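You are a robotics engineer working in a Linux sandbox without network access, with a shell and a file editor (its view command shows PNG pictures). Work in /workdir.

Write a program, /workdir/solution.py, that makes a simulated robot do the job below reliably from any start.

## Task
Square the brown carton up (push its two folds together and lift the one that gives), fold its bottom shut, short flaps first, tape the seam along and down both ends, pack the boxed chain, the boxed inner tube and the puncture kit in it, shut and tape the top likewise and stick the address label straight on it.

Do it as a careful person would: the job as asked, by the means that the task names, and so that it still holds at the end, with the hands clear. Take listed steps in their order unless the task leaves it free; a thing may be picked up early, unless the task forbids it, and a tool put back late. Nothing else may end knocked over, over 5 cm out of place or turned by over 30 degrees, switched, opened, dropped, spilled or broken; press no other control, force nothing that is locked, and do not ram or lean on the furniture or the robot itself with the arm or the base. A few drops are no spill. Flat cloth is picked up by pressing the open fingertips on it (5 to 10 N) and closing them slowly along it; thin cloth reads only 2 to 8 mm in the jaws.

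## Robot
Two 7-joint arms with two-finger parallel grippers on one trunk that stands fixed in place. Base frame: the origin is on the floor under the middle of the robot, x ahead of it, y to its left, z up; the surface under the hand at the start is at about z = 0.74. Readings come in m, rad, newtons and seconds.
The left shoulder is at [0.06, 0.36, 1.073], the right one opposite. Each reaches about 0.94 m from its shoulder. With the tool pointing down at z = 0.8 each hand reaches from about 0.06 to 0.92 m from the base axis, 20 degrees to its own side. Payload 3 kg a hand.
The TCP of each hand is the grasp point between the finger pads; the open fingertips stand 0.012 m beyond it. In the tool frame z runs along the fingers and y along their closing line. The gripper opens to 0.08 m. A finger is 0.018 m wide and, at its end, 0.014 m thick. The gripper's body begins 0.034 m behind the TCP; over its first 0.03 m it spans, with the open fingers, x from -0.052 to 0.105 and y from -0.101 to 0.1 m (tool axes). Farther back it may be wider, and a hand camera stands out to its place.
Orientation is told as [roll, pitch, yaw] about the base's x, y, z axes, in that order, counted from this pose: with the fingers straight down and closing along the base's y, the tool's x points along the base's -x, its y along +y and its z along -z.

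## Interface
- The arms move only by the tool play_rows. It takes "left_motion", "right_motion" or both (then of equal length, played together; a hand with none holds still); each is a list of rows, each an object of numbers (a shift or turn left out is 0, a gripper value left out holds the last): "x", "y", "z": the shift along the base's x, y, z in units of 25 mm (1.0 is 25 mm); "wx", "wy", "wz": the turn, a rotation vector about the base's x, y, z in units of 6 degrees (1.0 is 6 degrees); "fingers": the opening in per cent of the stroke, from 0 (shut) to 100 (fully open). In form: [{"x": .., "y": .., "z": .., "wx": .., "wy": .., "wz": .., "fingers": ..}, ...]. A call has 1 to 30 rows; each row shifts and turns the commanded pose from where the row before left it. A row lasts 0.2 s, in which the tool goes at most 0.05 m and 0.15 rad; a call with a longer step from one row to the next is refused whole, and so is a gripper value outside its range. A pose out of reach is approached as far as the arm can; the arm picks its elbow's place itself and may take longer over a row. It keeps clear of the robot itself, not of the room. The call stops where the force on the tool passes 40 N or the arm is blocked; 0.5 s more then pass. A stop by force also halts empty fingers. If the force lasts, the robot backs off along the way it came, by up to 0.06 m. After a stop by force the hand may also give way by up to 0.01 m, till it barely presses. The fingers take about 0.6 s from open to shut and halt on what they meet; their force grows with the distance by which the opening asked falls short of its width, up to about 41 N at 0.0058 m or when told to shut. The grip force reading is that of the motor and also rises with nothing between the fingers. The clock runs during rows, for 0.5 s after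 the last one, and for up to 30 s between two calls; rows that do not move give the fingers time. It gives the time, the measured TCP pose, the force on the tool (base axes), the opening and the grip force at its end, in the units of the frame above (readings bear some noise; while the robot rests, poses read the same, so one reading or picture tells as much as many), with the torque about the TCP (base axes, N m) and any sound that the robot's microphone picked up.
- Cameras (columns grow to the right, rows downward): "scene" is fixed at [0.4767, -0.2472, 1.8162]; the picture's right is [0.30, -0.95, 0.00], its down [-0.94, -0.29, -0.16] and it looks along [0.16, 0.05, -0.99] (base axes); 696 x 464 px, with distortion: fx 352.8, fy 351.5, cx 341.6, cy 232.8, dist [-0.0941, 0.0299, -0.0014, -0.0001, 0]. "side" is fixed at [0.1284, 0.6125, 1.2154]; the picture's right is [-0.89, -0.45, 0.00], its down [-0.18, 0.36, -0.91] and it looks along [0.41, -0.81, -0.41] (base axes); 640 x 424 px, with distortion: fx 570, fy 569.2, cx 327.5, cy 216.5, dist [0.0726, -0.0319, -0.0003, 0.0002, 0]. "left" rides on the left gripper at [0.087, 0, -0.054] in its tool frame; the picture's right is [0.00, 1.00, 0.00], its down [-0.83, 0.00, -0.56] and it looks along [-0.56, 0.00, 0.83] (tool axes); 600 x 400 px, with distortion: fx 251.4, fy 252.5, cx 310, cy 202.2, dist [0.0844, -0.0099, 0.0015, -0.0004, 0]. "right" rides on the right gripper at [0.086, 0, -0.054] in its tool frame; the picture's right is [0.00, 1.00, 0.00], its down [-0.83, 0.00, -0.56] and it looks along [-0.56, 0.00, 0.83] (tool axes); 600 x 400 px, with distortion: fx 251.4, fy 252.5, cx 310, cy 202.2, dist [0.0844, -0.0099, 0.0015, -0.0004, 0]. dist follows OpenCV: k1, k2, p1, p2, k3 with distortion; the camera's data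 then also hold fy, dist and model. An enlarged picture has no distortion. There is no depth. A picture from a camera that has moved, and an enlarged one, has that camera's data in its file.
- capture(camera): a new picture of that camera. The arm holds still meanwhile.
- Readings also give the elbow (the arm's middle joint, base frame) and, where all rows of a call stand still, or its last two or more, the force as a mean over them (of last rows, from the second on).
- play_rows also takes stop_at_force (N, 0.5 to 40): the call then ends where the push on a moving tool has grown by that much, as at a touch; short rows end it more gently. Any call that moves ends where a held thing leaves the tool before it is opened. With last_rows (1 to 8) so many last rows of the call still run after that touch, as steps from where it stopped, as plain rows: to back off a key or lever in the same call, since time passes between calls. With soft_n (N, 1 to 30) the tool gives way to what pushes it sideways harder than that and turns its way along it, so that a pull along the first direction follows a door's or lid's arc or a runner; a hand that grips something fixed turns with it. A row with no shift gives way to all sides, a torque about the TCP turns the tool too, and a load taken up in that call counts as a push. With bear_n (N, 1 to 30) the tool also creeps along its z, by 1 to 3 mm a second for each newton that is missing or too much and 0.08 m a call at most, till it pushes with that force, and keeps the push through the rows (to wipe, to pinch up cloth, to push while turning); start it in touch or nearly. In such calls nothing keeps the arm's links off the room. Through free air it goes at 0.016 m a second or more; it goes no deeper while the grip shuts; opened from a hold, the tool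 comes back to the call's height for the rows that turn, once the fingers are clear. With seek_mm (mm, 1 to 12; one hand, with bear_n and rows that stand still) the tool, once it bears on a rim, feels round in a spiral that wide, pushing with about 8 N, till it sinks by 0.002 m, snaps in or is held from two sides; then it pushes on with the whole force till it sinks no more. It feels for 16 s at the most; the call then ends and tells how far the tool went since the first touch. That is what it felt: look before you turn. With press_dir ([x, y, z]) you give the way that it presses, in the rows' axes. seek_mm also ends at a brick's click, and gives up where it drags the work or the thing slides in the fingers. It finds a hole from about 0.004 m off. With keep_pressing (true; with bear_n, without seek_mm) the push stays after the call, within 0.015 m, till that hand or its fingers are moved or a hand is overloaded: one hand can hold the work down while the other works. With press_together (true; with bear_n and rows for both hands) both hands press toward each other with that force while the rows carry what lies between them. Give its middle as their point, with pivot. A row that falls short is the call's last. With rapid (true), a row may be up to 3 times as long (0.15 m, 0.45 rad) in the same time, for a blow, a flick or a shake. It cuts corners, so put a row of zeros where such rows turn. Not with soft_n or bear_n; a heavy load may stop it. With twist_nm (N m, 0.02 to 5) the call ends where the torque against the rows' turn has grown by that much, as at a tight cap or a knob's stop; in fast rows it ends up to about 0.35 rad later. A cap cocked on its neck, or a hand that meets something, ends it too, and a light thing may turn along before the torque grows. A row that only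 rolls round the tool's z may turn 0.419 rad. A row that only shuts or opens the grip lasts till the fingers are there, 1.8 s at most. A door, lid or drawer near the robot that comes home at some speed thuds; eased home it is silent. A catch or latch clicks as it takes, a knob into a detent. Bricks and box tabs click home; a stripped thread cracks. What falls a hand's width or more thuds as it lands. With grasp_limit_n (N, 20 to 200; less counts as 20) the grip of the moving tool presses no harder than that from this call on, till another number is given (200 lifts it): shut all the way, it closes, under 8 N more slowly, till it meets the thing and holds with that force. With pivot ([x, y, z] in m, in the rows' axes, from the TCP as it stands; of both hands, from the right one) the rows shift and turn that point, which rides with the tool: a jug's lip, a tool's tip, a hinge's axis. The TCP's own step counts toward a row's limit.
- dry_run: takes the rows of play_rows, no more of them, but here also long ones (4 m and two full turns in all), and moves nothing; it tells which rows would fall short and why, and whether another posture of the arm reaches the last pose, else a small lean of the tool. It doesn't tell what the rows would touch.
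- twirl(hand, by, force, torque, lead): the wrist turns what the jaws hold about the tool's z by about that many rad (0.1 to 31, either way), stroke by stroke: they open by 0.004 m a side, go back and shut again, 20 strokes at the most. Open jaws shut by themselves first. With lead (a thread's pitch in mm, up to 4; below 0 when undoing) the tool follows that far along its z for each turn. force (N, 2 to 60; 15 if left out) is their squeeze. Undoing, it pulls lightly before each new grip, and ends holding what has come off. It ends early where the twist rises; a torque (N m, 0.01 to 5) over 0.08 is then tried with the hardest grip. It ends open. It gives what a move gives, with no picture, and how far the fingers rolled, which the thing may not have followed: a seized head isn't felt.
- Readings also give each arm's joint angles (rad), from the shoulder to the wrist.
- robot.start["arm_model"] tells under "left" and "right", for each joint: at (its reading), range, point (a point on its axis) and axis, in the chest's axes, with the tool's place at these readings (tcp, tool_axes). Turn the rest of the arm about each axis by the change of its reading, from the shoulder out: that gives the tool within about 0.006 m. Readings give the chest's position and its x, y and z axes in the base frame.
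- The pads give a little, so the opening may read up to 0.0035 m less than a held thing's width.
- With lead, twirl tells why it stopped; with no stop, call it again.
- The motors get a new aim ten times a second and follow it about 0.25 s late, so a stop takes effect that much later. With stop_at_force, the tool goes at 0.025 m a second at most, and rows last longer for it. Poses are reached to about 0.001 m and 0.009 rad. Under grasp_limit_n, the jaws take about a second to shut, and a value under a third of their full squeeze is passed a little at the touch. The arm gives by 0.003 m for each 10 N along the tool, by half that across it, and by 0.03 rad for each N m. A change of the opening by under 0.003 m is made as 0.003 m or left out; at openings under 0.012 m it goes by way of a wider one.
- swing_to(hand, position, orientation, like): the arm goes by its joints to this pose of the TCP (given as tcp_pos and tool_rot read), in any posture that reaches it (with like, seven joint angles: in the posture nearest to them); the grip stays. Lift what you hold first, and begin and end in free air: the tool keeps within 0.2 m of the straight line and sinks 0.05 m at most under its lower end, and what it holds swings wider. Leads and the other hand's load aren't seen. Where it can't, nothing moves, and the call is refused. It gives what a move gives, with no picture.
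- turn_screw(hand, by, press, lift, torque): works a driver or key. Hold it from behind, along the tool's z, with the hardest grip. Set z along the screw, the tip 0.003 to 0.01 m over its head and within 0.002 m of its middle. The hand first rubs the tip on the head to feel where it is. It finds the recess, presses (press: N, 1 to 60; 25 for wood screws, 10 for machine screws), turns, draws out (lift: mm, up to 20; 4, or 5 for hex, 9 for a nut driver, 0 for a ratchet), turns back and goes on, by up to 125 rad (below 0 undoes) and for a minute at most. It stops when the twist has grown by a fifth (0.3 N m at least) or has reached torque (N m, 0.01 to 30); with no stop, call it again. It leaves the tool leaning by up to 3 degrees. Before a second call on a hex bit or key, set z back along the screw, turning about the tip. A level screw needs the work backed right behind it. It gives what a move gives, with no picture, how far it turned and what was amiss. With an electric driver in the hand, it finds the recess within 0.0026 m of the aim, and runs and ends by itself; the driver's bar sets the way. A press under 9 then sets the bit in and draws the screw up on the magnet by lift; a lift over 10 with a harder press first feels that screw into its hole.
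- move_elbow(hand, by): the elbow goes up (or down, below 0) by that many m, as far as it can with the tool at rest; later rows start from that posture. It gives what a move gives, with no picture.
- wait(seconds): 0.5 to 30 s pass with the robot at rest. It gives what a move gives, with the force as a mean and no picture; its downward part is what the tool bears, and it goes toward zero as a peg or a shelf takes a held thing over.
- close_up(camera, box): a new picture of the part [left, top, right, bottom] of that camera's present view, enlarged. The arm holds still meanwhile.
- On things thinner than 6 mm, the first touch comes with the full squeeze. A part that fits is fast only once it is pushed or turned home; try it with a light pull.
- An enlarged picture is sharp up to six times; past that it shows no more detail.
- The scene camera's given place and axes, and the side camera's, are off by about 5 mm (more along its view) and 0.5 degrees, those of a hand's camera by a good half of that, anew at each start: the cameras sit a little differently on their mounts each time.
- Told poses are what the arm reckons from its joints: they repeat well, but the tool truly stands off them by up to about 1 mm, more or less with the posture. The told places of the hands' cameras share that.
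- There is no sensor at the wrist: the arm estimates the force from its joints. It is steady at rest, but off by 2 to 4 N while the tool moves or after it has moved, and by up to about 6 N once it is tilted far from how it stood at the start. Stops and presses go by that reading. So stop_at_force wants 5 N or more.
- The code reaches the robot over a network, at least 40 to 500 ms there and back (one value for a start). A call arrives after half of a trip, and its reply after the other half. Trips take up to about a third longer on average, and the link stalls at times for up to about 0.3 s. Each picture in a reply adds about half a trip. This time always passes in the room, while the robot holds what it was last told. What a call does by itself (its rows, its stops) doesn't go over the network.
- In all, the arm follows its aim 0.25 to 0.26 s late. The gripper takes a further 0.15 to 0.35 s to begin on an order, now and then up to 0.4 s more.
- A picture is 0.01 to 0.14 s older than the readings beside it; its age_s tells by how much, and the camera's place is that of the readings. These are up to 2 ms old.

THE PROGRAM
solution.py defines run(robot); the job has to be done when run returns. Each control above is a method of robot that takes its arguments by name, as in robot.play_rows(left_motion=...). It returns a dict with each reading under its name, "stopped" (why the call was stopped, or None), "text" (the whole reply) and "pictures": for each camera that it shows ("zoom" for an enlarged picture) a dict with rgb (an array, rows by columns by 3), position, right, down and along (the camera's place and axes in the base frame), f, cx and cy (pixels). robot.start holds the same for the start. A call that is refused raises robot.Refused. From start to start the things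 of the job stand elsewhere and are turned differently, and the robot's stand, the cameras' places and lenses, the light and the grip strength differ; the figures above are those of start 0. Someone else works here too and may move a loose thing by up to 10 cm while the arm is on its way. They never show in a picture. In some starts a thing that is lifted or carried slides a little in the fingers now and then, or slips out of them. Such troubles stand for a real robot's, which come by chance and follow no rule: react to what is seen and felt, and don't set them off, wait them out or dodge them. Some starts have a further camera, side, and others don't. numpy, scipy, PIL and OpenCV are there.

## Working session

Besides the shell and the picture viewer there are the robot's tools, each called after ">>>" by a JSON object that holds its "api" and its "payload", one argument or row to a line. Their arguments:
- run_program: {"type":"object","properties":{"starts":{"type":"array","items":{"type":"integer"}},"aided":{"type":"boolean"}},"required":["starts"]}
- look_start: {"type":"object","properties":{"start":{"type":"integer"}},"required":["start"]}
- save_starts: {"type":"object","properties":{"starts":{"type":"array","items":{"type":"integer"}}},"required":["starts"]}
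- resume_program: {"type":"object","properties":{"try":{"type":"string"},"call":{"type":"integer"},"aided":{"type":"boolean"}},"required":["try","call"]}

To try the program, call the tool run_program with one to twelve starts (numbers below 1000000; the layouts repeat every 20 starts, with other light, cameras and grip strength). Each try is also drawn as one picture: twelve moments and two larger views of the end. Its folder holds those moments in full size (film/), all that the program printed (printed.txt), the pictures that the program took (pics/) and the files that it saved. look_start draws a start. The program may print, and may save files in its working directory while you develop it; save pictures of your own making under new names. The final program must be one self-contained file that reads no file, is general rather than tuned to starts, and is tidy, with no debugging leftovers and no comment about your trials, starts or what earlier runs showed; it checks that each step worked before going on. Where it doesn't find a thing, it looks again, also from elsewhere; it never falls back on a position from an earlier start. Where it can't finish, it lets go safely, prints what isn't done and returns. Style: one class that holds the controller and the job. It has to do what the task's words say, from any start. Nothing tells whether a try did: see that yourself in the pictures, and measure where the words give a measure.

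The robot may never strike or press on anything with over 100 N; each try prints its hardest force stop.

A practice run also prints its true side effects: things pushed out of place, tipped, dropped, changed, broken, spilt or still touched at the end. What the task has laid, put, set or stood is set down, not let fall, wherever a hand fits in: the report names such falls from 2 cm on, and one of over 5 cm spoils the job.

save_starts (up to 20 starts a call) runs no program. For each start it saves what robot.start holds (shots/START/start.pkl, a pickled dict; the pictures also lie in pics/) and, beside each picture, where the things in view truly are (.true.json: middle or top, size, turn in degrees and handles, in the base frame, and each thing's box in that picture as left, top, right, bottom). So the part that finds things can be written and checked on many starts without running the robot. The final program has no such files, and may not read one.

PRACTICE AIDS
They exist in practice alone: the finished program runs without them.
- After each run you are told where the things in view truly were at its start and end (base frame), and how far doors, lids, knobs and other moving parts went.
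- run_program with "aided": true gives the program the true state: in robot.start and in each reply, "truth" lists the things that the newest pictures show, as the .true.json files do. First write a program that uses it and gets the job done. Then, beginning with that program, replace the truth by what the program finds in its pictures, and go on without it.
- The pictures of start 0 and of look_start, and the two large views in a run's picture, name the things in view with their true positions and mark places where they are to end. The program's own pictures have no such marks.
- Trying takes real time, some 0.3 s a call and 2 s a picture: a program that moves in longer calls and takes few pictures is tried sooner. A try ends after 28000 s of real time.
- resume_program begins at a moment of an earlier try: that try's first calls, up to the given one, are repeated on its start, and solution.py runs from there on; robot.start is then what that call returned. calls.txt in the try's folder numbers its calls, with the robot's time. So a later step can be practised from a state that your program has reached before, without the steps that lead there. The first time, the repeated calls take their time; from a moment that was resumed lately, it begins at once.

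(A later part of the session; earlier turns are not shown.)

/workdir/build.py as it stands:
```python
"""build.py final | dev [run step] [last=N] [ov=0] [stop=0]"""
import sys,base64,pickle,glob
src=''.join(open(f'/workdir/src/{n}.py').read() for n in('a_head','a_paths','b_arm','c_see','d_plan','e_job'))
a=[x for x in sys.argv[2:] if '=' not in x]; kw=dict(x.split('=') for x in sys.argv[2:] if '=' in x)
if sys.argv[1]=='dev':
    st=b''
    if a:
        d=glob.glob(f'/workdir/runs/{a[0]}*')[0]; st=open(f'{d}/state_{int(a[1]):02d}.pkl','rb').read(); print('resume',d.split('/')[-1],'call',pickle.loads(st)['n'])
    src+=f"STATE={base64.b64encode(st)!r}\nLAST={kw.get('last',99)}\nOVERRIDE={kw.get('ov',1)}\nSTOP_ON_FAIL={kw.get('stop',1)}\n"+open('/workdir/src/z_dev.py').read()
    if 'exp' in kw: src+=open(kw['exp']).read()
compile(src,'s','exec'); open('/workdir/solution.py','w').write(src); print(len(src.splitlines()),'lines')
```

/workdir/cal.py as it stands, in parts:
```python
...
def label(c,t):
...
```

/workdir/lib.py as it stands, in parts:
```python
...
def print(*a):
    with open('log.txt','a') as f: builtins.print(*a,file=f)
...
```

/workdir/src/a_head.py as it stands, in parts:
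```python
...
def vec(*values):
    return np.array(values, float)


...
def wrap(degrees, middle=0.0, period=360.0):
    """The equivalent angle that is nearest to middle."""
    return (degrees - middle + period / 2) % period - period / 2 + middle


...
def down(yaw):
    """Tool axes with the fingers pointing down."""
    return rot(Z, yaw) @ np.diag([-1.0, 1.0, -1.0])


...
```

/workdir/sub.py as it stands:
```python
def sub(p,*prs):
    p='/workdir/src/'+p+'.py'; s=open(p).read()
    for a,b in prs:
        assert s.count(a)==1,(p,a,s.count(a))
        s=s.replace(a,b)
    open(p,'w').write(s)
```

```bash
cd /workdir && cat > slow.py <<'E'
import glob,re,sys
for f in sorted(glob.glob('runs/0[5-9]*/trace.txt')):
    prev=None; seg=[]; lab=False
    out=[]
    for l in open(f):
        m=re.match(r'(\d+) t(\d+)/(\d+) (\S+) (\S+) (\S+)',l)
        if not m: continue
        n,t,r=map(int,m.groups()[:3])
        if 'lay_label' in l: lab=True
        if t==0:
            if prev: prev=(prev[0],r)
            continue
        if prev and r-prev[1]>40 and (r-prev[1])/max(1,t-prev[0])>18:
            out.append((n,t,r-prev[1],m.group(5)))
        prev=(t,r)
    if lab or out: print(f.split('/')[1], 'label' if lab else '', len(out), sum(o[2] for o in out), out[:1], out[-1:])
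E
python3 slow.py; grep -n "def peeling" -A22 src/a_paths.py; grep -n "def laying" -A22 src/a_paths.py; grep -n "^ATTEMPTS\|^WITH_LABEL\|^BESIDE\|^LABEL" src/*.py
```

```text
066_start9 label 0 0 [] []
070_start20 label 0 0 [] []
070_start22 label 0 0 [] []
070_start23 label 0 0 [] []
070_start24 label 0 0 [] []
070_start25 label 0 0 [] []
070_start28 label 0 0 [] []
070_start31 label 0 0 [] []
070_start35 label 0 0 [] []
070_start37 label 0 0 [] []
072_start21 label 0 0 [] []
072_start26 label 6 1126 [(376, 880, 140, 'step')] [(383, 898, 59, 'travel')]
072_start27 label 0 0 [] []
072_start30 label 6 1153 [(356, 960, 116, 'lay_label')] [(363, 980, 280, 'travel')]
072_start32 label 0 0 [] []
072_start33 label 0 0 [] []
072_start34 label 3 435 [(422, 1102, 144, 'lay_label')] [(424, 1108, 123, 'lay_label')]
072_start36 label 7 1228 [(395, 935, 71, 'lay_label')] [(403, 954, 101, 'travel')]
072_start38 label 0 0 [] []
072_start39 label 3 440 [(371, 884, 117, 'lay_label')] [(373, 889, 206, 'lay_label')]
078_start105 label 0 0 [] []
078_start125 label 0 0 [] []
081_start105 label 26 6986 [(380, 956, 109, 'lay_label')] [(415, 1037, 112, 'travel')]
081_start201 label 0 0 [] []
081_start206 label 0 0 [] []
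081_start207 label 0 0 [] []
081_start210 label 0 0 [] []
081_start212 label 9 1915 [(370, 889, 86, 'lay_label')] [(380, 915, 263, 'travel')]
081_start213 label 0 0 [] []
081_start214 label 0 0 [] []
081_start216 label 7 1647 [(342, 886, 94, 'lay_label')] [(350, 910, 234, 'travel')]
081_start218 label 0 0 [] []
197:def peeling(height=LABEL_HEIGHT):
198-    """The way of the jaws round the label's free end, which the lower pad then lifts along its arc."""
199-    edge = vec(-LABEL[0] / 2, 0, height)
200-    return [label_hand(edge + vec(x, 0, z), 45, opening) for x, z, opening in
201-            ((-0.0177, 0.0297, 0.04), (0.0035, 0.0085, 0.04), (0.009, 0.006, 0.026), (0.009, 0.016, 0.026),
202-             (0.0125, 0.0255, 0.026))]
203-
204-
205-def laying(top):
206-    """The label's far end touches first; then the hand sinks and lays the rest down."""
207-    far = vec(0.05, -0.036, top)
208-    return [label_hand(far + vec(-back, 0, up), pitch) for back, up, pitch in
209-            ((0.088, 0.12, 35), (0.086, 0.07, 35), (0.094, 0.05, 45), (0.102, 0.022, 55))]
210-
211-
212-def work(boxes, *parts, errand=None, overhang=0.03):
213-    """What a piece of work asks of the carton's place.
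214-
215-    parts are (path, rough posture); an errand is a path in the base frame that must pass the carton.
216-    """
217-    hands = [box for path, _ in parts for key in path for p, axes, opening in key.values()
218-             for box in hand_boxes((p, axes), STROKE if opening is None else opening)]
219-    points = outline(hands + boxes, 0.012, 0)[0]
205:def laying(top):
206-    """The label's far end touches first; then the hand sinks and lays the rest down."""
207-    far = vec(0.05, -0.036, top)
208-    return [label_hand(far + vec(-back, 0, up), pitch) for back, up, pitch in
209-            ((0.088, 0.12, 35), (0.086, 0.07, 35), (0.094, 0.05, 45), (0.102, 0.022, 55))]
210-
211-
212-def work(boxes, *parts, errand=None, overhang=0.03):
213-    """What a piece of work asks of the carton's place.
214-
215-    parts are (path, rough posture); an errand is a path in the base frame that must pass the carton.
216-    """
217-    hands = [box for path, _ in parts for key in path for p, axes, opening in key.values()
218-             for box in hand_boxes((p, axes), STROKE if opening is None else opening)]
219-    points = outline(hands + boxes, 0.012, 0)[0]
220-    points = points[np.argsort(points[:, 2])]
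221-    points = points[np.unique(np.round(points[:, :2] / 0.012), axis=0, return_index=True)[1]]
222-    visitors = [box for key in errand or () for p, axes, _ in key.values() for box in hand_boxes((p, axes), STROKE)]
223-    wrists = [[key[hand][0] - 0.25 * key[hand][1][:, 2] for hand in SIDE]
224-              for path, _ in parts for key in path if len(key) > 1]
225-    return SimpleNamespace(parts=parts, wrists=np.reshape(wrists, (-1, 2, 3)), low=points[points[:, 2] < 0.1],
226-                           carton=outline(boxes, 0.015)[0], visitors=visitors, overhang=overhang)
227-
src/a_head.py:26:ATTEMPTS = 5                                      # at each step of the job
src/a_head.py:38:LABEL, LABEL_HEIGHT = (0.114, 0.076), 0.075
src/a_head.py:48:BESIDE = (0.0, 0.6, 0.3, 1.9, 0.6, 0.9, -1.6)
src/a_head.py:51:WITH_LABEL = (-0.15, 0.61, 0.21, 1.97, -2.39, 0.3, 0.87)
```

```bash
cd /workdir && grep -n "def wrap" -A4 src/*.py; grep -n "def labelling_job" -A16 src/*.py; grep -n "def watch" -A30 src/c_see.py; for f in runs/07[02]*/trace.txt runs/081*/trace.txt; do tail -3 $f | grep -o "rton', \[[^]]*\], [-0-9.]*" | head -1; done | awk '{print $NF}' | tr '\n' ' '
```

```text
src/a_head.py:78:def wrap(degrees, middle=0.0, period=360.0):
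src/a_head.py-79-    """The equivalent angle that is nearest to middle."""
src/a_head.py-80-    return (degrees - middle + period / 2) % period - period / 2 + middle
src/a_head.py-81-
src/a_head.py-82-
--
src/z_dev.py:123:        def wrapped(i, what, step):
src/z_dev.py-124-            def f(attempt):
src/z_dev.py-125-                self.stepno = i
src/z_dev.py-126-                if not attempt: self.save(i)
src/z_dev.py-127-                log(f"[{i}] {what} call {self.n} t{self.now['time']:.0f} real {time.time() - self.t0:.0f}" + ' retry' * attempt); return step(attempt)
src/d_plan.py:141:    def labelling_job(self, aside=0.0):
src/d_plan.py-142-        boxes = [(centre + Y * aside, *rest) for centre, *rest in carton_boxes("upright", (90, 90, 90, 90, 0))]
src/d_plan.py-143-        return work(boxes, (laying(HINGE["upright"])[::3], WITH_LABEL),
src/d_plan.py-144-                    errand=[key_at(self.things[LABEL_NAME], key) for key in peeling()])
src/d_plan.py-145-
-28.0 -15.0 -8.0 -20.0 -28.0 -21.0 -25.0 -13.0 -26.0 -15.0 -17.0 -6.0 -20.0 -21.0 -25.0 -22.0 -4.0 -22.0 -28.0 -11.0 -26.0 -16.0 -6.0 -21.0 -5.0 -26.0 -25.0 -4.0 -26.0 -29.0 
```

```bash
cd /workdir && python3 - <<'E'
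from sub import sub
sub('e_job',("""        dabs = [{"right": (vec(x, 0, top + z), down(0), 0.03)}
""","""        dabs = [{"right": (vec(x, 0, top + z), down(wrap(label[2], 105, 180) - label[2]), 0.03)}
"""))
E
python3 build.py final && awk 'length>120' solution.py; wc solution.py; python3 -m pyflakes solution.py 2>&1 | head; cat src/a_head.py
```

```text
1759 lines
 1759 10707 90858 solution.py
python3.13: No module named pyflakes
"""Erect, pack, tape and label a carton with a two-armed robot.

Places are (x, y, heading in degrees) on the table. A hand pose is (TCP position,
tool axes as columns). A box is (centre, axes as columns, half sizes). Shapes and
hand paths are laid out in a thing's own frame, with heights above the table.
"""
import contextlib
import functools
import itertools
import math
import re
from types import SimpleNamespace

import cv2
import numpy as np
from scipy.optimize import least_squares
from scipy.spatial.transform import Rotation
from scipy.stats import siegelslopes

X, Y, Z = EYE = np.eye(3)
TABLE = 0.74
SIDE = {"left": 1, "right": -1}
STROKE = 0.08                                     # full opening of the jaws
CAMERA = np.array([0.087, 0, -0.054])             # in the tool frame
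ROW_UNITS = np.repeat([0.025, math.radians(6)], 3)
ATTEMPTS = 5                                      # at each step of the job

# The carton, measured between the middles of its boards.
LENGTH, WIDTH, WALL, FLAP, BOARD = 0.224, 0.154, 0.091, 0.076, 0.004
FOLDS, FOLD_HEIGHT = 0.37, 0.0037                 # lying flat: fold to fold, and the lower fold over the table
HINGE = {"inverted": FLAP + WALL, "upright": WALL + BOARD / 2}   # upper long flaps

CHAIN, TUBE, KIT = "boxed chain", "boxed inner tube", "puncture kit"
TRAY_NAME, LABEL_NAME, GUN, FLAT = "tray", "label", "tape gun", "flat carton"
GOODS = {CHAIN: (0.115, 0.052, 0.026), TUBE: (0.110, 0.045, 0.045), KIT: (0.085, 0.040, 0.024)}
CEILING = {FLAT: 0.11, "lying": 0.19, "inverted": 0.265, "on end": 0.255, "upright": 0.195}
TRAY, TRAY_FLOOR = (0.19, 0.26, 0.014), 0.004
LABEL, LABEL_HEIGHT = (0.114, 0.076), 0.075
CARTON_FIT = 0.18                                 # the least fit that counts as seeing the carton

# The tape gun lying on its side, x from the handle toward the roller.
GUN_GRIP = np.array([-0.031, -0.0178, 0.027])
GUN_ROLLER = np.array([0.1418, -0.0481, 0.029])
GUN_HUB = np.array([0.0362, 0.0103, 0.054])
GUN_SAG = 16                                      # degrees that it can turn in the jaws before it meets the hand

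# Rough postures, from the shoulder to the wrist; the left arm's readings are mirrored.
BESIDE = (0.0, 0.6, 0.3, 1.9, 0.6, 0.9, -1.6)
ABOVE = (0.0, 0.3, 0.0, 2.2, 0.0, 0.7, 0.0)
WITH_GUN = (0.0, 0.6, 0.15, 1.64, 1.7, 1.26, 0.87)
WITH_LABEL = (-0.15, 0.61, 0.21, 1.97, -2.39, 0.3, 0.87)


class Failure(Exception):
    """A step could not be made to work."""


def vec(*values):
    return np.array(values, float)


def unit(v):
    return v / np.linalg.norm(v, axis=-1, keepdims=True)


def sin(degrees):
    return np.sin(np.radians(degrees))


def cos(degrees):
    return np.cos(np.radians(degrees))


def bearing_of(v):
    return math.degrees(math.atan2(v[1], v[0]))


def wrap(degrees, middle=0.0, period=360.0):
    """The equivalent angle that is nearest to middle."""
    return (degrees - middle + period / 2) % period - period / 2 + middle


def rot(axis, degrees):
    return Rotation.from_rotvec(np.multiply.outer(np.radians(degrees), axis)).as_matrix()


def down(yaw):
    """Tool axes with the fingers pointing down."""
    return rot(Z, yaw) @ np.diag([-1.0, 1.0, -1.0])


def flank(side, lean, swing=0.0):
    """Tool axes on the +y or -y side of a thing: jaws along x, fingers leaning inward."""
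    return rot(Y, -swing) @ rot(X, -side * lean) @ down(-side * 90)


def tip(point, axes, edge=0.0):
    """The hand pose that puts the fingertips (or an edge of them) at a point."""
    return point - axes @ vec(edge, 0, 0.012), axes


def origin(place):
    return vec(place[0], place[1], TABLE)


def placed(place, thing):
    """A hand pose or a box, from a thing's frame into the base frame."""
    turn = rot(Z, place[2])
    return (origin(place) + turn @ thing[0], turn @ thing[1], *thing[2:])


def seen_from(place, pose):
    """A pose, from the base frame into a thing's frame."""
    turn = rot(Z, -place[2])
    return turn @ (pose[0] - origin(place)), turn @ pose[1]


def key_at(place, key):
    return {hand: placed(place, pose) for hand, pose in key.items()}


def shifted(place, x=0.0, y=0.0, heading=0.0):
    return vec(*(origin(place) + rot(Z, place[2]) @ vec(x, y, 0))[:2], place[2] + heading)


def apart(place, other_place):
    """How far two places differ; a degree counts as 2 mm."""
    return np.linalg.norm((place - other_place) * vec(1, 1, 0.002), axis=-1)


def block(x, y, z):
    """An axis-parallel box from its three ranges."""
    low, high = np.array([x, y, z], float).T
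    return (low + high) / 2, EYE, (high - low) / 2


def hand_boxes(pose, gap):
    """Fingers, body, camera and wrist of a hand."""
    parts = [block((-0.03, 0.03), (-0.102, 0.102), (-0.1, -0.034)),
             block((-0.055, -0.03), (-0.02, 0.02), (-0.087, -0.046)),
             block((0.075, 0.113), (-0.018, 0.018), (-0.085, -0.052)),
             block((-0.088, 0.045), (-0.045, 0.045), (-0.155, -0.11)),
             block((-0.05, 0.05), (-0.05, 0.05), (-0.25, -0.155))]
    for s in (1, -1):
        parts += [block((-0.009, 0.009), sorted((s * gap / 2, s * (gap / 2 + 0.014))), (-0.01, 0.012)),
                  block((-0.011, 0.011), sorted((s * gap / 2, s * (gap / 2 + 0.026))), (-0.034, -0.01))]
    return [(pose[0] + pose[1] @ c, pose[1] @ axes, half) for c, axes, half in parts]


def carton_boxes(stance, angles=(0, 0, 0, 0, 0)):
    """The boards of the carton.

    The angles are those of the upper flaps at -x, +x, -y and +y (0 is straight up,
    90 is shut) and the skew of the walls. Its length is along x, but along y when lying.
    """
    if stance == FLAT:
        return flat_boxes()
    boards, slant = [], rot(Z, angles[4])
    for i, s in enumerate((-1, 1)):
        walls = ((slant @ (s * Y * WIDTH / 2), rot(Z, s * 90), LENGTH, WALL, angles[2 + i]),
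                 (s * X * LENGTH / 2, slant @ rot(Z, 90 - s * 90), WIDTH - BOARD, WALL - 2 * BOARD, angles[i]))
        for centre, axes, width, height, angle in walls:
            boards.append((centre, axes, vec(BOARD, width + BOARD, height) / 2))
            for up, bend in ((1, angle), (-1, 90 * (stance == "upright"))):
                flap = axes @ rot(Y, -up * bend)
                boards.append((centre + up * (Z * height + flap[:, 2] * FLAP) / 2, flap,
                               vec(BOARD, width - BOARD / 2, FLAP) / 2))
    if stance == "lying":
        turn, middle = rot(Z, -90) @ rot(X, 90), Z * (WIDTH * cos(angles[4]) + BOARD) / 2
    elif stance == "on end":
        turn, middle = rot(Y, -90), vec(BOARD / 2 - FLAP, 0, LENGTH + BOARD) / 2
    else:
        turn, middle = EYE, Z * (HINGE[stance] - WALL / 2)
    return [(turn @ c + middle, turn @ axes, half) for c, axes, half in boards]


def flat_boxes():
    """The flat carton; the fold that gives is at -y."""
    boards, fold, slit = [], FOLDS / 2, (LENGTH - WIDTH) / 2
    for start, end, band, z in ((slit, fold, WALL / 2 - BOARD, (BOARD, 0.0105)),
                                (-fold, slit, WALL / 2, (BOARD, 0.0125)),
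                                (-slit, fold, WALL / 2, (0, BOARD)),
                                (-fold, -slit, WALL / 2 - BOARD, (0, BOARD))):
        boards.append(block((-band, band), (start, end), z))
        boards += [block(sorted((s * band, s * (band + FLAP))), (start + 0.0028, end - 0.0028), z) for s in (1, -1)]
    return boards


def goods_boxes(name, floor=TRAY_FLOOR):
    size = vec(*GOODS[name])
    return [(Z * (floor + size[2] / 2), EYE, size / 2)]


def tray_boxes():
    x, y, z = TRAY[0] / 2, TRAY[1] / 2, (0, TRAY[2])
    return [box for s in (1, -1) for box in (block(sorted((s * x, s * (x - 0.008))), (-y, y), z),
                                             block((-x, x), sorted((s * y, s * (y - 0.008))), z))]


def label_boxes(height):
    return [(Z * height, EYE, vec(*LABEL, 0.0004) / 2)]


def feeder_boxes():
    """The feeder, in the frame of the label that lies on it."""
    return [block((-0.034, 0.085), (-0.06, 0.06), (0, LABEL_HEIGHT - 0.001))]


def gun_boxes(under_handle=0.016):
    return [block((-0.152, -0.022), (-0.0288, -0.0068), (under_handle, 0.042)),
            block((-0.018, 0.09), (-0.044, 0.064), (0, 0.054)),
            block((0.09, 0.154), (-0.06, 0.0), (0, 0.054)),
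            block((-0.045, -0.018), (-0.02, 0.032), (0, 0.02))]


SOLIDS = {name: goods_boxes(name) for name in GOODS} | {
    TRAY_NAME: [(Z * TRAY[2] / 2, EYE, vec(*TRAY) / 2)], GUN: gun_boxes(0),
    LABEL_NAME: feeder_boxes() + [block((-LABEL[0] / 2, 0), (-LABEL[1] / 2, LABEL[1] / 2), (0.03, LABEL_HEIGHT))]}


def outline(boxes, spacing=0.007, shortest=0.008):
    """Points along the edges of boxes, with the directions of those edges."""
    points, directions = [], []
    for centre, axes, half in boxes:
        for k in range(3):
            if 2 * half[k] < shortest:
                continue
            count = max(2, round(2 * half[k] / spacing))
            along = np.outer((2 * np.arange(count) + 1) / count - 1, axes[:, k] * half[k])
            a, b = (axes[:, j] * half[j] for j in range(3) if j != k)
            for corner in (a + b, a - b, b - a, -a - b):
                points.append(centre + corner + along)
                directions.append(np.tile(axes[:, k], (count, 1)))
    return np.vstack(points), np.vstack(directions)


def shape(boxes, rings=(), colour=None):
    """What a camera sees of a thing: solid boxes, edges (also level rings) and the first box's colour."""
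    points, directions = outline(boxes)
    for centre, radius in rings:
        angles = np.linspace(0, 360, round(radius * 1000), endpoint=False)
        spokes = rot(Z, angles) @ X
        points = np.vstack([points, centre + radius * spokes])
        directions = np.vstack([directions, np.cross(Z, spokes)])
    return SimpleNamespace(boxes=boxes, points=points, directions=directions, colour=colour)


def colours_of(rgb, usual):
    """Hue, saturation, and brightness as a multiple of the usual one."""
    hue, saturation, value = cv2.split(cv2.cvtColor(rgb.astype(np.float32), cv2.COLOR_RGB2HSV))
    return hue, saturation, value / usual


def tint(hue, span, saturation):
    return lambda h, s, v: (abs(wrap(h - hue)) < span) & (s > saturation)


def cloth_colour(h, s, v):
    return tint(10, 12, 0.55)(h, s, v) | tint(220, 25, 0.25)(h, s, v)


SHAPES = {
    KIT: shape(goods_boxes(KIT), colour=tint(278, 35, 0.15)),
    CHAIN: shape(goods_boxes(CHAIN), colour=lambda h, s, v: tint(24, 12, 0.2)(h, s, v) & (v * (0.3 + s) > 1.05)),
    TUBE: shape(goods_boxes(TUBE), colour=tint(175, 35, 0.15)),
    GUN: shape(gun_boxes()[:1], [(GUN_HUB, 0.037), (GUN_HUB, 0.054), (vec(*GUN_ROLLER[:2], 0.055), 0.012)],
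               colour=tint(0, 13, 0.45)),
    LABEL_NAME: shape(label_boxes(LABEL_HEIGHT), colour=lambda h, s, v: (s < 0.28) & (v > 1.15)),
    TRAY_NAME: shape(tray_boxes()),
    FLAT: shape(flat_boxes())}


def hidden(points, eye, boxes):
    """Which points have a box between them and the eye."""
    blocked = np.zeros(len(points), bool)
    for centre, axes, half in boxes:
        start, way = (points - centre) @ axes, (eye - points) @ axes + 1e-12
        half = np.maximum(half - 0.0004, 0.0001)
        a, b = (-half - start) / way, (half - start) / way
        blocked |= np.maximum(np.minimum(a, b).max(1), 0) < np.minimum(np.maximum(a, b).min(1), 0.9)
    return blocked


def distance(points, boxes):
    """Signed distance from each point to the nearest box."""
    nearest = np.full(points.shape[:-1], 1.0)
    for centre, axes, half in boxes:
        outside = np.abs((points - centre) @ axes) - half
        gap = np.linalg.norm(np.maximum(outside, 0), axis=-1) + np.minimum(outside.max(-1), 0)
        nearest = np.minimum(nearest, gap)
    return nearest


def spread(places, points):
    """The points of a thing in the base frame, for each of many places."""
    c, s = cos(places[:, 2:3]), sin(places[:, 2:3])
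    x, y, z = points.T
    return np.stack(np.broadcast_arrays(places[:, :1] + c * x - s * y, places[:, 1:2] + s * x + c * y, z + TABLE), -1)


def lattice(middle, spans, steps):
    ranges = [m + step * np.arange(-round(span / step), round(span / step) + 1)
              for m, span, step in zip(middle, spans, steps)]
    return np.stack(np.meshgrid(*ranges, indexing="ij"), -1).reshape(-1, len(ranges))
```

```bash
cd /workdir && sed -n 1,500p src/e_job.py
```

```text
    # ------------------------------------------------------------------- looking

    def photos(self, hands=SIDE):
        return [self.develop(hand, self.call("capture", camera=hand)["pictures"][hand]) for hand in hands]

    def watch(self, turn=0):
        """Pictures of the carton from its two sides."""
        target = origin(self.place) + Z * CEILING[self.stance] / 2.2
        self.travel(both(lambda s: lookout(target, 25 + turn + 90 * s)), slack=0.1)
        return self.photos()

    def match_carton(self, views, stance, guess, angles, free, reach):
        """Fit the carton's place and the free ones of its angles; gives place, angles and quality."""
        def quality(index, value):
            trial = np.where(np.arange(5) == index, value, angles)
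            return self.score(views, shape(carton_boxes(stance, trial)), place[None], 0.001, others)[0]

        others, angles = self.obstacles(), angles.copy()
        place, best = self.fit(views, shape(carton_boxes(stance, angles)), guess, reach, 5 + 170 * reach, others)
        for spans in ((45, 45, 45, 45, 24), (6, 6, 6, 6, 3))[:2 * bool(free)]:
            for index in free:
                values = angles[index] + np.linspace(-1, 1, 7 + spans[index] // 3) * spans[index]
                angles[index] = max(values, key=lambda v: quality(index, v) - 0.0002 * abs(v - angles[index]))
            place, best = self.fit(views, shape(carton_boxes(stance, angles)), place, 0.005, 2, others)
        return place, angles, best

    def find_carton(self, *free):
        """Measure the carton, which may also be as it formerly was. free are the angles that may have changed."""
        states = [(self.stance, self.place, self.angles)] + [self.former] * bool(self.former)
        for turn in (0, -35, 30):
            views, fits = self.watch(turn), []
            for reach in (0.018, 0.13):
                fits += [(state[0], *self.match_carton(views, *state, free, reach)) for state in states]
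                stance, place, angles, quality = max(fits, key=lambda fit: fit[3])
                if quality > 1.3 * CARTON_FIT and (abs(place - self.place) < (0.009, 0.009, 4)).all():
                    break
            if quality > CARTON_FIT:
                self.stance, self.place, self.angles, self.former = stance, place, angles, None
                return views
        raise Failure("the carton is not to be seen")

    def expect(self, stance, place, angles):
        """Note how the carton should be after the next move; the next look decides whether it is."""
        self.former = self.stance, self.place, self.angles
        self.stance, self.place, self.angles = stance, place, vec(*angles)

    def locate(self, name, hand, bearings=(None, 180, 250, 110)):
        """Find a thing from where the hand is, or else from elsewhere; tells whether it has moved."""
        before = self.things[name]
        for bearing in bearings:
            if bearing is not None:
                self.travel({hand: lookout(origin(before), -SIDE[hand] * bearing, 0.12, 0.34)}, slack=0.1)
            place = self.recognise(name, self.photos([hand]), before)
            if place is not None:
                self.things[name] = place
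                return bearing is not None or apart(place, before) > 0.015
        raise Failure(f"the {name} is not to be seen")

    def search(self, name):
        """Find a thing that may have fallen out of a hand: near where it should be, or anywhere on the table."""
        hand = "left" if self.things[name][1] > 0 else "right"
        self.travel(parked(other(hand)))
        try:
            self.locate(name, hand, (180, 250))
        except Failure:
            place = self.recognise(name, self.look_round(), self.things[name])
            if place is None:
                raise
            self.things[name] = place
            self.travel(parked("left") | parked("right"))

    def stays(self, name, place, hands):
        """Whether the hands, from where they are, still see a thing in its place."""
        seen = self.recognise(name, self.photos(hands), place)
        return seen is not None and apart(seen, place) < 0.009

    def look_round(self, aside=0.0):
        """Pictures of the whole table from several viewpoints."""
        def viewpoint(x, y, z, yaw, tilt):
            def pose(s):
                axes = down(-s * yaw) @ rot(Y, tilt)
                return vec(x - aside, s * (y + aside) - 0.13, z) - axes @ CAMERA, axes, STROKE
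            return both(pose)

        views = []
        for spot in ((0.60, 0.29, 1.15, 0, 34), (0.64, 0.36, 1.10, 80, 34),
                     (0.73, 0.29, 1.12, 150, 15), (0.56, 0.36, 1.05, 90, 0)):
            self.travel(viewpoint(*spot), slack=0.1)
            views += self.photos()
        return views

    def survey(self, attempt):
        """Look over the table, check the cameras against each other and find all the things."""
        views = self.look_round(0.04 * attempt)
        if not self.calibrate(views):
            raise Failure("the pictures have too little in common")
        self.read_table(views)
        self.things = {}
        for name in (KIT, TUBE, CHAIN, TRAY_NAME, GUN, LABEL_NAME, FLAT):
            goods = [self.things[n] for n in GOODS if n in self.things]
            hint = vec(self.edge + 0.2, {GUN: -0.5, LABEL_NAME: -0.3, FLAT: -0.15}.get(name, 0.2), -90 * (name == GUN))
            place = self.recognise(name, views, np.mean(goods, 0) if goods and name in (*GOODS, TRAY_NAME) else hint)
            if place is None:
                raise Failure(f"the {name} is not to be seen")
            self.things[name] = place
        self.place, self.gun_home = self.things.pop(FLAT), self.things[GUN]

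    # ----------------------------------------------------------- moving the carton

    def bring(self, goal, hands, **options):
        """Move hands that have hold of the carton so that it comes to another place."""
        hold = {hand: (*seen_from(self.place, self.aim[hand]), None) for hand in hands}
        path = [key_at(place, hold) for place in np.linspace(self.place, goal, 7)]
        self.move(path[:1] * 3 * ("bear_n" in options) + path[1:], **options)
        self.place = vec(*goal)

    def drag(self, goal):
        """Slide the flat carton under the fingertips; where only one hand reaches it, without turning it."""
        key, aside = dragging(0.115), {}
        if self.joint_margin([key], BESIDE, self.place[None])[0] < 0.05:
            hand = "left" if self.place[1] > 0 else "right"
            key, aside, goal = {hand: dragging(0)[hand]}, parked(other(hand)), vec(*goal[:2], self.place[2])
        self.travel(key_at(self.place, raised(key, 0.018)) | aside)
        self.move([key], self.place, 0.006)
        self.bring(goal, key, speed=0.008, turn=0.04, bear_n=7)

    def pinch_and_carry(self, goal, key):
        """Carry the open carton by its upright flaps."""
        self.travel(key_at(self.place, raised(key, 0.045)) | ({} if "left" in key else parked("left")))
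        self.gently([key], self.place)
        self.grip(key, 0)
        if any(abs(self.gap(hand) - BOARD) > 0.003 for hand in key):
            raise Failure("a flap was missed")
        self.step({hand: Z * 0.008 for hand in key})
        self.bring(goal, key, speed=0.015)
        self.step({hand: Z * -0.0075 for hand in key}, speed=0.004)
        self.grip(key, 0.04)

    def squeeze(self, path):
        """Close both hands on the carton and make sure that they bear on it."""
        before = self.force("left") - self.force("right")
        self.move(path, self.place, 0.005)
        if (self.force("left") - self.force("right") - before) @ rot(Z, self.place[2]) @ Y < 6:
            raise Failure("the hands found no hold on the carton")

    def clamp_and_carry(self, goal):
        """Carry the carton between the fingertips of both hands."""
        def key(spare, lift=0.0):
            return clamping(Z * (HINGE[self.stance] - 0.02 + lift), (WIDTH + BOARD) / 2 + spare, 22, -5)

        self.travel(key(0.02, 0.04), self.place)
        self.gently([key(0.02)], self.place)
        self.squeeze([key(-0.005)])
        self.move([key(-0.005, 0.01)], self.place, 0.006)
        self.bring(goal, SIDE, speed=0.015, turn=0.06)
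        self.move([key(-0.005), key(0.025)], self.place, 0.005)

    def carry(self, goal):
        """Take the carton elsewhere in the way that its state allows, and look where it has come to be."""
        if self.stance == FLAT:
            self.drag(goal)
            return self.find_flat()
        if self.stance == "upright" and max(self.angles[:2]) < 20:
            self.pinch_and_carry(goal, pinching_ends(0.04))
        elif self.stance == "inverted" and max(self.angles[2:4]) < 20:
            side = 1 if self.place[2] < -50 else -1
            self.pinch_and_carry(goal - (0, 0, 180 * (side > 0)),
                                 {"right": (vec(0, side * WIDTH / 2, 0.228), down(90 + 90 * side), 0.04)})
            self.place[2] = wrap(self.place[2], 0, 180)
        else:
            self.clamp_and_carry(goal)
        self.find_carton()

    def make_room(self, *jobs):
        """Move the carton if its place does not suit the next piece of work; gives the best way to do that work."""
        for _ in range(4):
            rating = self.rate(jobs[0], self.place[None])[0] if abs(self.place[2]) < 50 else -9
            if rating > 0.15:
                break
            goal = self.best_place(jobs)
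            if self.rate(jobs[0], goal[None])[0] < rating + 0.2:
                break
            self.carry(goal)
        if self.rate(jobs[0], self.place[None])[0] < -0.4:
            raise Failure("there is no room to work")
        return self.best_way(jobs[0])

    def best_way(self, job):
        return max(job, key=lambda way: self.rate(job[way], self.place[None])[0]) if isinstance(job, dict) else None

    def tumble(self, paths, stance, shift=0.0, spin=0.0):
        """Turn the carton by a quarter between both hands."""
        approach, squeeze, turn, land, release = paths
        if self.stance == stance:
            return
        place = self.place
        self.travel(approach[0], place)
        self.move(approach[1:], place)
        self.squeeze(squeeze)
        self.expect(stance, shifted(place, shift, 0, spin), (90 * (stance == "on end"),) * 4 + (0,))
        self.move(turn, place, 0.015, 0.08)
        self.move(land, place, 0.004)
        self.move(release, place, 0.008)
        self.find_carton(4)
        if self.stance != stance:
            raise Failure("the carton did not turn")

    # ------------------------------------------------------------------- the job

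    def find_flat(self):
        for height in (0.15, 0.26):
            self.travel(raised(at_folds(0.15, -0.15), height), self.place, slack=0.1)
            place = self.recognise(FLAT, self.photos(), self.place)
            if place is not None:
                self.place = place
                return
        raise Failure("the flat carton is not to be seen")

    def square_up(self, attempt):
        """Push the two folds together, lift the one that gives, and bend the walls past square."""
        fold, gun = FOLDS / 2, [placed(self.things[GUN], box) for box in SOLIDS[GUN]]
        if distance(spread(self.place[None], SHAPES[FLAT].points), gun).min() < 0.04:
            self.take_gun(0.012)
            self.put_down("right", self.gun_home - (0, 0.06, 0))
        beside = at_folds(fold + 0.007, -fold - 0.007)
        for last_look in (False, True):
            self.find_flat()
            self.make_room(self.squaring_ways())
            self.travel(raised(beside, 0.04), self.place)
            if last_look or self.stays(FLAT, self.place, SIDE):
                break
        self.gently([beside], self.place)
        self.move([at_folds(fold - 0.001, -fold - 0.007)], self.place, 0.004)
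        if not self.move([{"right": at_folds(0, 0.015 - fold)["right"]}], self.place, 0.002, stop_at_force=8):
            raise Failure("the folds were not between the hands")
        poses = (seen_from(self.place, self.pose(hand)) for hand in SIDE)
        left, right = ((position + axes @ vec(-0.009, 0, 0.012))[1] for position, axes in poses)
        start, bend, ease = squaring(left, left - right, 1 + attempt / 5)
        self.move(start + bend, self.place, 0.01, 0.06)
        self.pause(4)
        self.move(ease, self.place, 0.01, 0.06)
        self.expect("lying", shifted(self.place, 0, left - fold - 0.025), (0, 0, 0, 0, -9))
        self.find_carton(4)
        if self.stance == FLAT or abs(self.angles[4]) > 25:
            raise Failure("the carton did not stay open")

    def stand_up(self, attempt):
        self.tumble(standing_up(self.best_way(self.standing_ways()), self.angles[4]), "inverted", spin=-90)

    def fold_short_flaps(self, attempt):
        """Bend the short flaps well in, so that they stay near the level."""
        bottom = self.stance == "inverted"
        if not bottom:
            self.make_room(*self.closing_jobs())
        fold = functools.partial(short_fold, self.stance, across=self.place[2] < -50)
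        arc = [(0, 0.05), (15, 0.05), (30, 0.05), (45, 0.04), (60, 0.04), (75, 0.032), (90, 0.032), (105, 0.032),
               (120, 0.032), (135, 0.036)] + [(144, 0.039), (153, 0.04)] * bottom
        self.travel(fold(0, 0.1, 0.012), self.place)
        self.move([fold(0, 0.05, 0.012)] + [fold(a, r) for a, r in arc], self.place)
        self.pause(9)
        self.move([fold(a, 0.03, 0.005) for a in range(arc[-1][0] - 15, 59, -15)], self.place)
        self.angles[:2] = 92 if bottom else 80
        self.find_carton(0, 1)
        if min(self.angles[:2]) < (83 if bottom else 65):
            raise Failure("the short flaps did not stay in")

    def set_long_flaps(self, arc):
        """Press the long flaps shut, so that they stay half way."""
        self.move([long_fold(self.stance, a, r) for a, r in arc], self.place)
        self.pause(9)
        self.move([long_fold(self.stance, a, 0.05, 0.005) for a in (75, 60, 45, 30)], self.place)
        self.angles[:4] = (92, 92, 51, 51) if self.stance == "inverted" else (88, 88, 37, 37)
        self.find_carton(2, 3)
        if min(self.angles[2:4]) < 27:
            raise Failure("the long flaps did not stay in")

    def fold_long_bottom_flaps(self, attempt):
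        self.make_room(self.taping_job("inverted"), self.turning_job())
        self.travel(long_fold("inverted", 0, 0.11, 0.02), self.place)
        self.move([long_fold("inverted", 0, 0.055, 0.015)], self.place)
        self.set_long_flaps([(0, 0.055), (15, 0.055), (30, 0.052), (45, 0.052), (60, 0.05), (75, 0.05), (85, 0.05),
                             (92, 0.05)])

    def fold_long_top_flaps(self, attempt):
        """The right hand holds the short flaps down till the left long flap lies over them."""
        def hold(height):
            return {"right": holding(0, -0.05, height, flank(-1, 18))}

        left, right = scooping("left"), scooping("right")
        self.travel(left[0] | hold(0.17), self.place)
        self.move([left[1] | hold(0.12), left[2] | hold(0.089)] + left[3:], self.place)
        self.move([hold(0.16)] + right[:2], self.place, 0.025)
        self.move(right[2:], self.place)
        self.set_long_flaps([(75, 0.05), (85, 0.05), (93, 0.05)])

    def take(self, name, key, width, limit, lift=0.04):
        """Pick a thing up, unless it is seen to have been moved while the hand came down; tells whether it did."""
        (hand, (position, axes, _)), = key.items()
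        for last_look in (False, True):
            self.move([raised(key, 0.15)], self.things[name], 0.03)
            if self.locate(name, hand):
                return False
            self.move([raised(key, 0.035)], self.things[name], 0.025)
            if last_look or self.stays(name, self.things[name], [hand]):
                break
        if self.move([key], self.things[name], stop_at_force=9) and self.pose(hand)[0][2] > TABLE + position[2] + 0.004:
            raise Failure(f"the fingers found no room beside the {name}")
        self.grip([hand], 0, limit)
        if abs(self.gap(hand) - width + 0.001) > 0.005:
            raise Failure(f"the {name} was missed")
        self.load[hand] = name, (position, axes)
        self.step({hand: Z * lift})
        return True

    def take_gun(self, lift):
        grasp = {"right": (GUN_GRIP, down(0), 0.05)}
        for _ in range(4):
            self.travel(raised(grasp, 0.15), self.things[GUN])
            if self.take(GUN, grasp, 0.023, 30, lift):
                return
        raise Failure("the tape gun does not stay in its place")

    def put_down(self, hand, place):
        """Set down what a hand holds."""
        name, (position, axes) = self.load[hand]
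        key, self.things[name] = {hand: (position, axes, None)}, place
        if np.linalg.norm(self.pose(hand)[0] - placed(place, key[hand])[0]) > 0.11:
            self.travel(raised(key, 0.03), place, speed=0.035)
        self.move([raised(key, 0.012)], place)
        self.move([raised(key, -0.006)], place, 0.004, stop_at_force=6)
        self.grip([hand], self.gap(hand) + 0.02)
        del self.load[hand]
        self.step({hand: Z * 0.06}, speed=0.025)

    def return_gun(self, attempt):
        """See that the gun lies in its old place, and put it there if not."""
        if attempt:
            self.search(GUN)
        for _ in range(3):
            self.travel({"right": (GUN_GRIP + Z * 0.15, down(0), 0.05)}, self.things[GUN])
            self.locate(GUN, "right")
            if apart(self.things[GUN], self.gun_home) < 0.03:
                return
            self.make_room(work(carton_boxes(self.stance, self.angles), errand=self.gun_errand()), self.after_taping())
            self.travel(parked("left"))
            self.take_gun(0.015)
            self.put_down("right", self.gun_home)
        raise Failure("the tape gun is not back in its place")

    def measure_sag(self, otherwise):
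        """See how far the gun has turned in the jaws, from where the edges of its handle meet in the picture."""
        if abs(self.gap("right") - 0.022) > 0.006:
            raise Failure("the tape gun has slipped")
        view, = self.photos(["right"])
        rows, edges, misfit = np.arange(20, 240, 4), [], 0.0
        light = np.log(cv2.GaussianBlur(view.rgb, (0, 0), 1.5)[rows] + 12.0)
        reddening = np.gradient(light[..., 0] - light[..., 1], axis=1)[:, 40:-40]
        for columns in (reddening.argmax(1) + 40, reddening.argmin(1) + 40):
            slope, offset = siegelslopes(columns, rows)
            edges.append(vec(-1, slope, offset))
            misfit = max(misfit, np.median(abs(slope * rows + offset - columns)))
        way = self.pose("right")[1].T @ view.axes @ np.linalg.solve(view.lens, np.cross(*edges))
        sag = math.degrees(math.atan(-way[2] / way[0]))
        if misfit > 4 or not -8 < sag < GUN_SAG:
            sag = otherwise
        elif -3 < sag < 1.5:                           # no more than the picture's noise
            sag = 0.0
        self.load["right"] = GUN, (GUN_GRIP, gun_hold(sag))
        return sag

    def roller_lag(self):
        """How far the gun's roller stays behind where it was sent, along the carton's axes."""
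        _, (grip, hold) = self.load["right"]
        there, sent = (p + axes @ hold.T @ (GUN_ROLLER - grip) for p, axes in (self.pose("right"), self.aim["right"]))
        return (there - sent) @ rot(Z, self.place[2])

    def feel_far_wall(self, path):
        """Touch the far end with the roller; gives the carton's place as felt."""
        place = self.place
        self.move(path[:2], place, 0.02)
        for _ in range(4):
            self.move(path[2:], place, 0.005)
            lag = self.roller_lag()[0]
            place = shifted(place, max(lag, 0) - 0.005)
            if lag > 0.002:
                return place
        raise Failure("the gun found no wall")

    def round_near_edge(self, path, place):
        """Bring the roller round the near edge, farther out if it hangs on it; gives the carton's place as felt."""
        for _ in range(3):
            self.move(path, place, 0.006, 0.06)
            if self.roller_lag()[2] < 0.002:
                return place
            place = shifted(place, -0.006)
        raise Failure("the gun hangs on the near edge")

    def run_tape(self, attempt):
        """Run the tape up the far end, along the seam and down the near end, while the left hand holds the flaps."""
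        def bridge(height, opening=None, aside=(0, 0)):
            return {"left": holding(aside[0] - 0.06, aside[1], top + height, rot(Y, -30) @ down(0), opening)}

        def steady(y, height):
            return {"left": holding(0, y, top + height, flank(1, 40))}

        stance, top = self.stance, HINGE[self.stance] + BOARD / 2
        self.make_room(self.taping_job(stance), self.after_taping())
        self.travel(key_at(self.place, bridge(0.08, STROKE)) | parked("right"))
        self.move([bridge(0.03, STROKE), bridge(-0.005, 0.062)], self.place, 0.008)
        self.take_gun(0.04)
        self.travel(taping(stance).far_end[0], self.place, top + 0.02, 0.025)
        self.lift_elbow("right")

        sag = self.measure_sag(GUN_SAG)
        twist = np.interp(self.now["right_gripper_force"], (16, 20, 30), (22, 17, 8)) + 2 * attempt
        slide = 0.0004 * (twist - 3)
        place = self.feel_far_wall(taping(stance, sag).far_end)
        self.move(taping(stance, sag, twist).rise, place, 0.005, 0.06)
        place = shifted(place, -0.002)
        self.move(taping(stance, sag, twist, slide).corner, place, 0.005, 0.06)
        sag = self.measure_sag(sag)
        self.move(taping(stance, sag, twist, slide).landing, place, 0.005, 0.06)
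        slide += np.clip(self.roller_lag()[2] - 0.004, -0.005, 0.01)

        paths = taping(stance, sag, twist, slide)
        self.expect(stance, self.place, (90, 90, 90, 90, self.angles[4]))
        self.move(paths.first_half, place, 0.009)
        self.move([bridge(0.03)], place, 0.01)
        self.move([bridge(0.06, aside=(-0.03, 0.17)), steady(0.17, 0.05), steady(0.06, 0.02)], place, 0.035, 0.14)
        self.move([steady(0.06, -0.006)], place, 0.006)
        self.move(paths.second_half, place, 0.012, 0.09)
        place = self.round_near_edge(paths.rounding, place)
        self.move(paths.descent, place, 0.005, 0.06)

        cuts = self.cuts
        for keys in (paths.cut[:2], *([key] for key in paths.cut[2:])):
            if self.cuts == cuts:
                self.move(keys, place, 0.006, 0.06)
        self.move(paths.away, place, 0.02)
        self.move([steady(0.06, 0.03), steady(0.2, 0.13)], place, 0.025)
        self.move(paths.forward, place, 0.03, slack=0.1)
        self.put_down("right", self.gun_home)

    def after_taping(self):
        return self.turning_job() if self.stance == "inverted" else self.labelling_job()

    def is_taped(self):
        """Whether the tape shows all along the seam and well down both ends."""
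        return self.tape_contrast(self.find_carton() + self.look_at_ends()).min() > 0.15

    def tape(self, attempt):
        if not (attempt and self.is_taped()):
            if attempt:
                self.search(GUN)
            self.run_tape(attempt)
            if not self.is_taped():
                raise Failure("the tape does not cover the seam and both ends")
        self.angles[:4] = 90

    def look_at_ends(self):
        middle, along = origin(self.place) + Z * (HINGE[self.stance] - 0.02), rot(Z, self.place[2]) @ X * LENGTH / 2
        self.travel({"left": lookout(middle - along, 145, 0.18, 0.22),
                     "right": lookout(middle + along, -55, 0.16, 0.17)}, slack=0.1)
        return self.photos()

    def band_contrast(self, view, line):
        """For each point of a line on the carton, how much the colour there differs from that on both sides of it."""
        points = line[:, None] + np.outer(np.linspace(-0.06, 0.06, 61), Y)
        rgb, seen = self.sample(view, spread(self.place[None], points.reshape(-1, 3)).reshape(points.shape))
        warmth = cv2.blur(np.log((rgb[..., 0] + 8.0) / (rgb[..., 2] + 8.0)), (3, 1))
        shifts = [(np.minimum(abs(warmth[:, i - 6] - warmth[:, i - 18]), abs(warmth[:, i + 6] - warmth[:, i + 18]))
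                   * seen[:, i - 18:i + 19].all(1)) for i in range(20, 41)]
        return max(shifts, key=np.sum)

    def tape_contrast(self, views):
        """How plainly the tape shows at points of the seam and the ends; the last two views are of the ends."""
        top, end = HINGE[self.stance] + BOARD / 2, (LENGTH + BOARD) / 2
        seam = np.array([(x, 0, top) for x in np.linspace(-0.095, 0.095, 20)])
        tails = [self.band_contrast(view, np.array([(s * end, 0, top - z) for z in (0.018, 0.024, 0.03)]))
                 for s, view in zip((-1, 1), views[-2:])]
        return np.concatenate([np.max([self.band_contrast(view, seam) for view in views], axis=0), *tails])

    def turn_onto_end(self, attempt):
        if self.stance == "inverted":
            self.make_room(self.turning_job())
        self.tumble(turning_over()[0], "on end")

    def turn_upright(self, attempt):
        self.tumble(turning_over()[1], "upright", 0.03)

    def closing_jobs(self):
        """The work after packing; folding the first long flap may push the carton aside."""
        return self.shutting_job(), self.taping_job("upright"), self.labelling_job(), self.labelling_job(-0.015)

    def packing_jobs(self):
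        return (*(self.packing_ways(name) for name in GOODS if name in self.things), *self.closing_jobs())

    def splay(self, attempt):
        """Bend the long top flaps outward, so that a hand fits into the carton."""
        self.make_room(self.splaying_job(), *self.packing_jobs())
```

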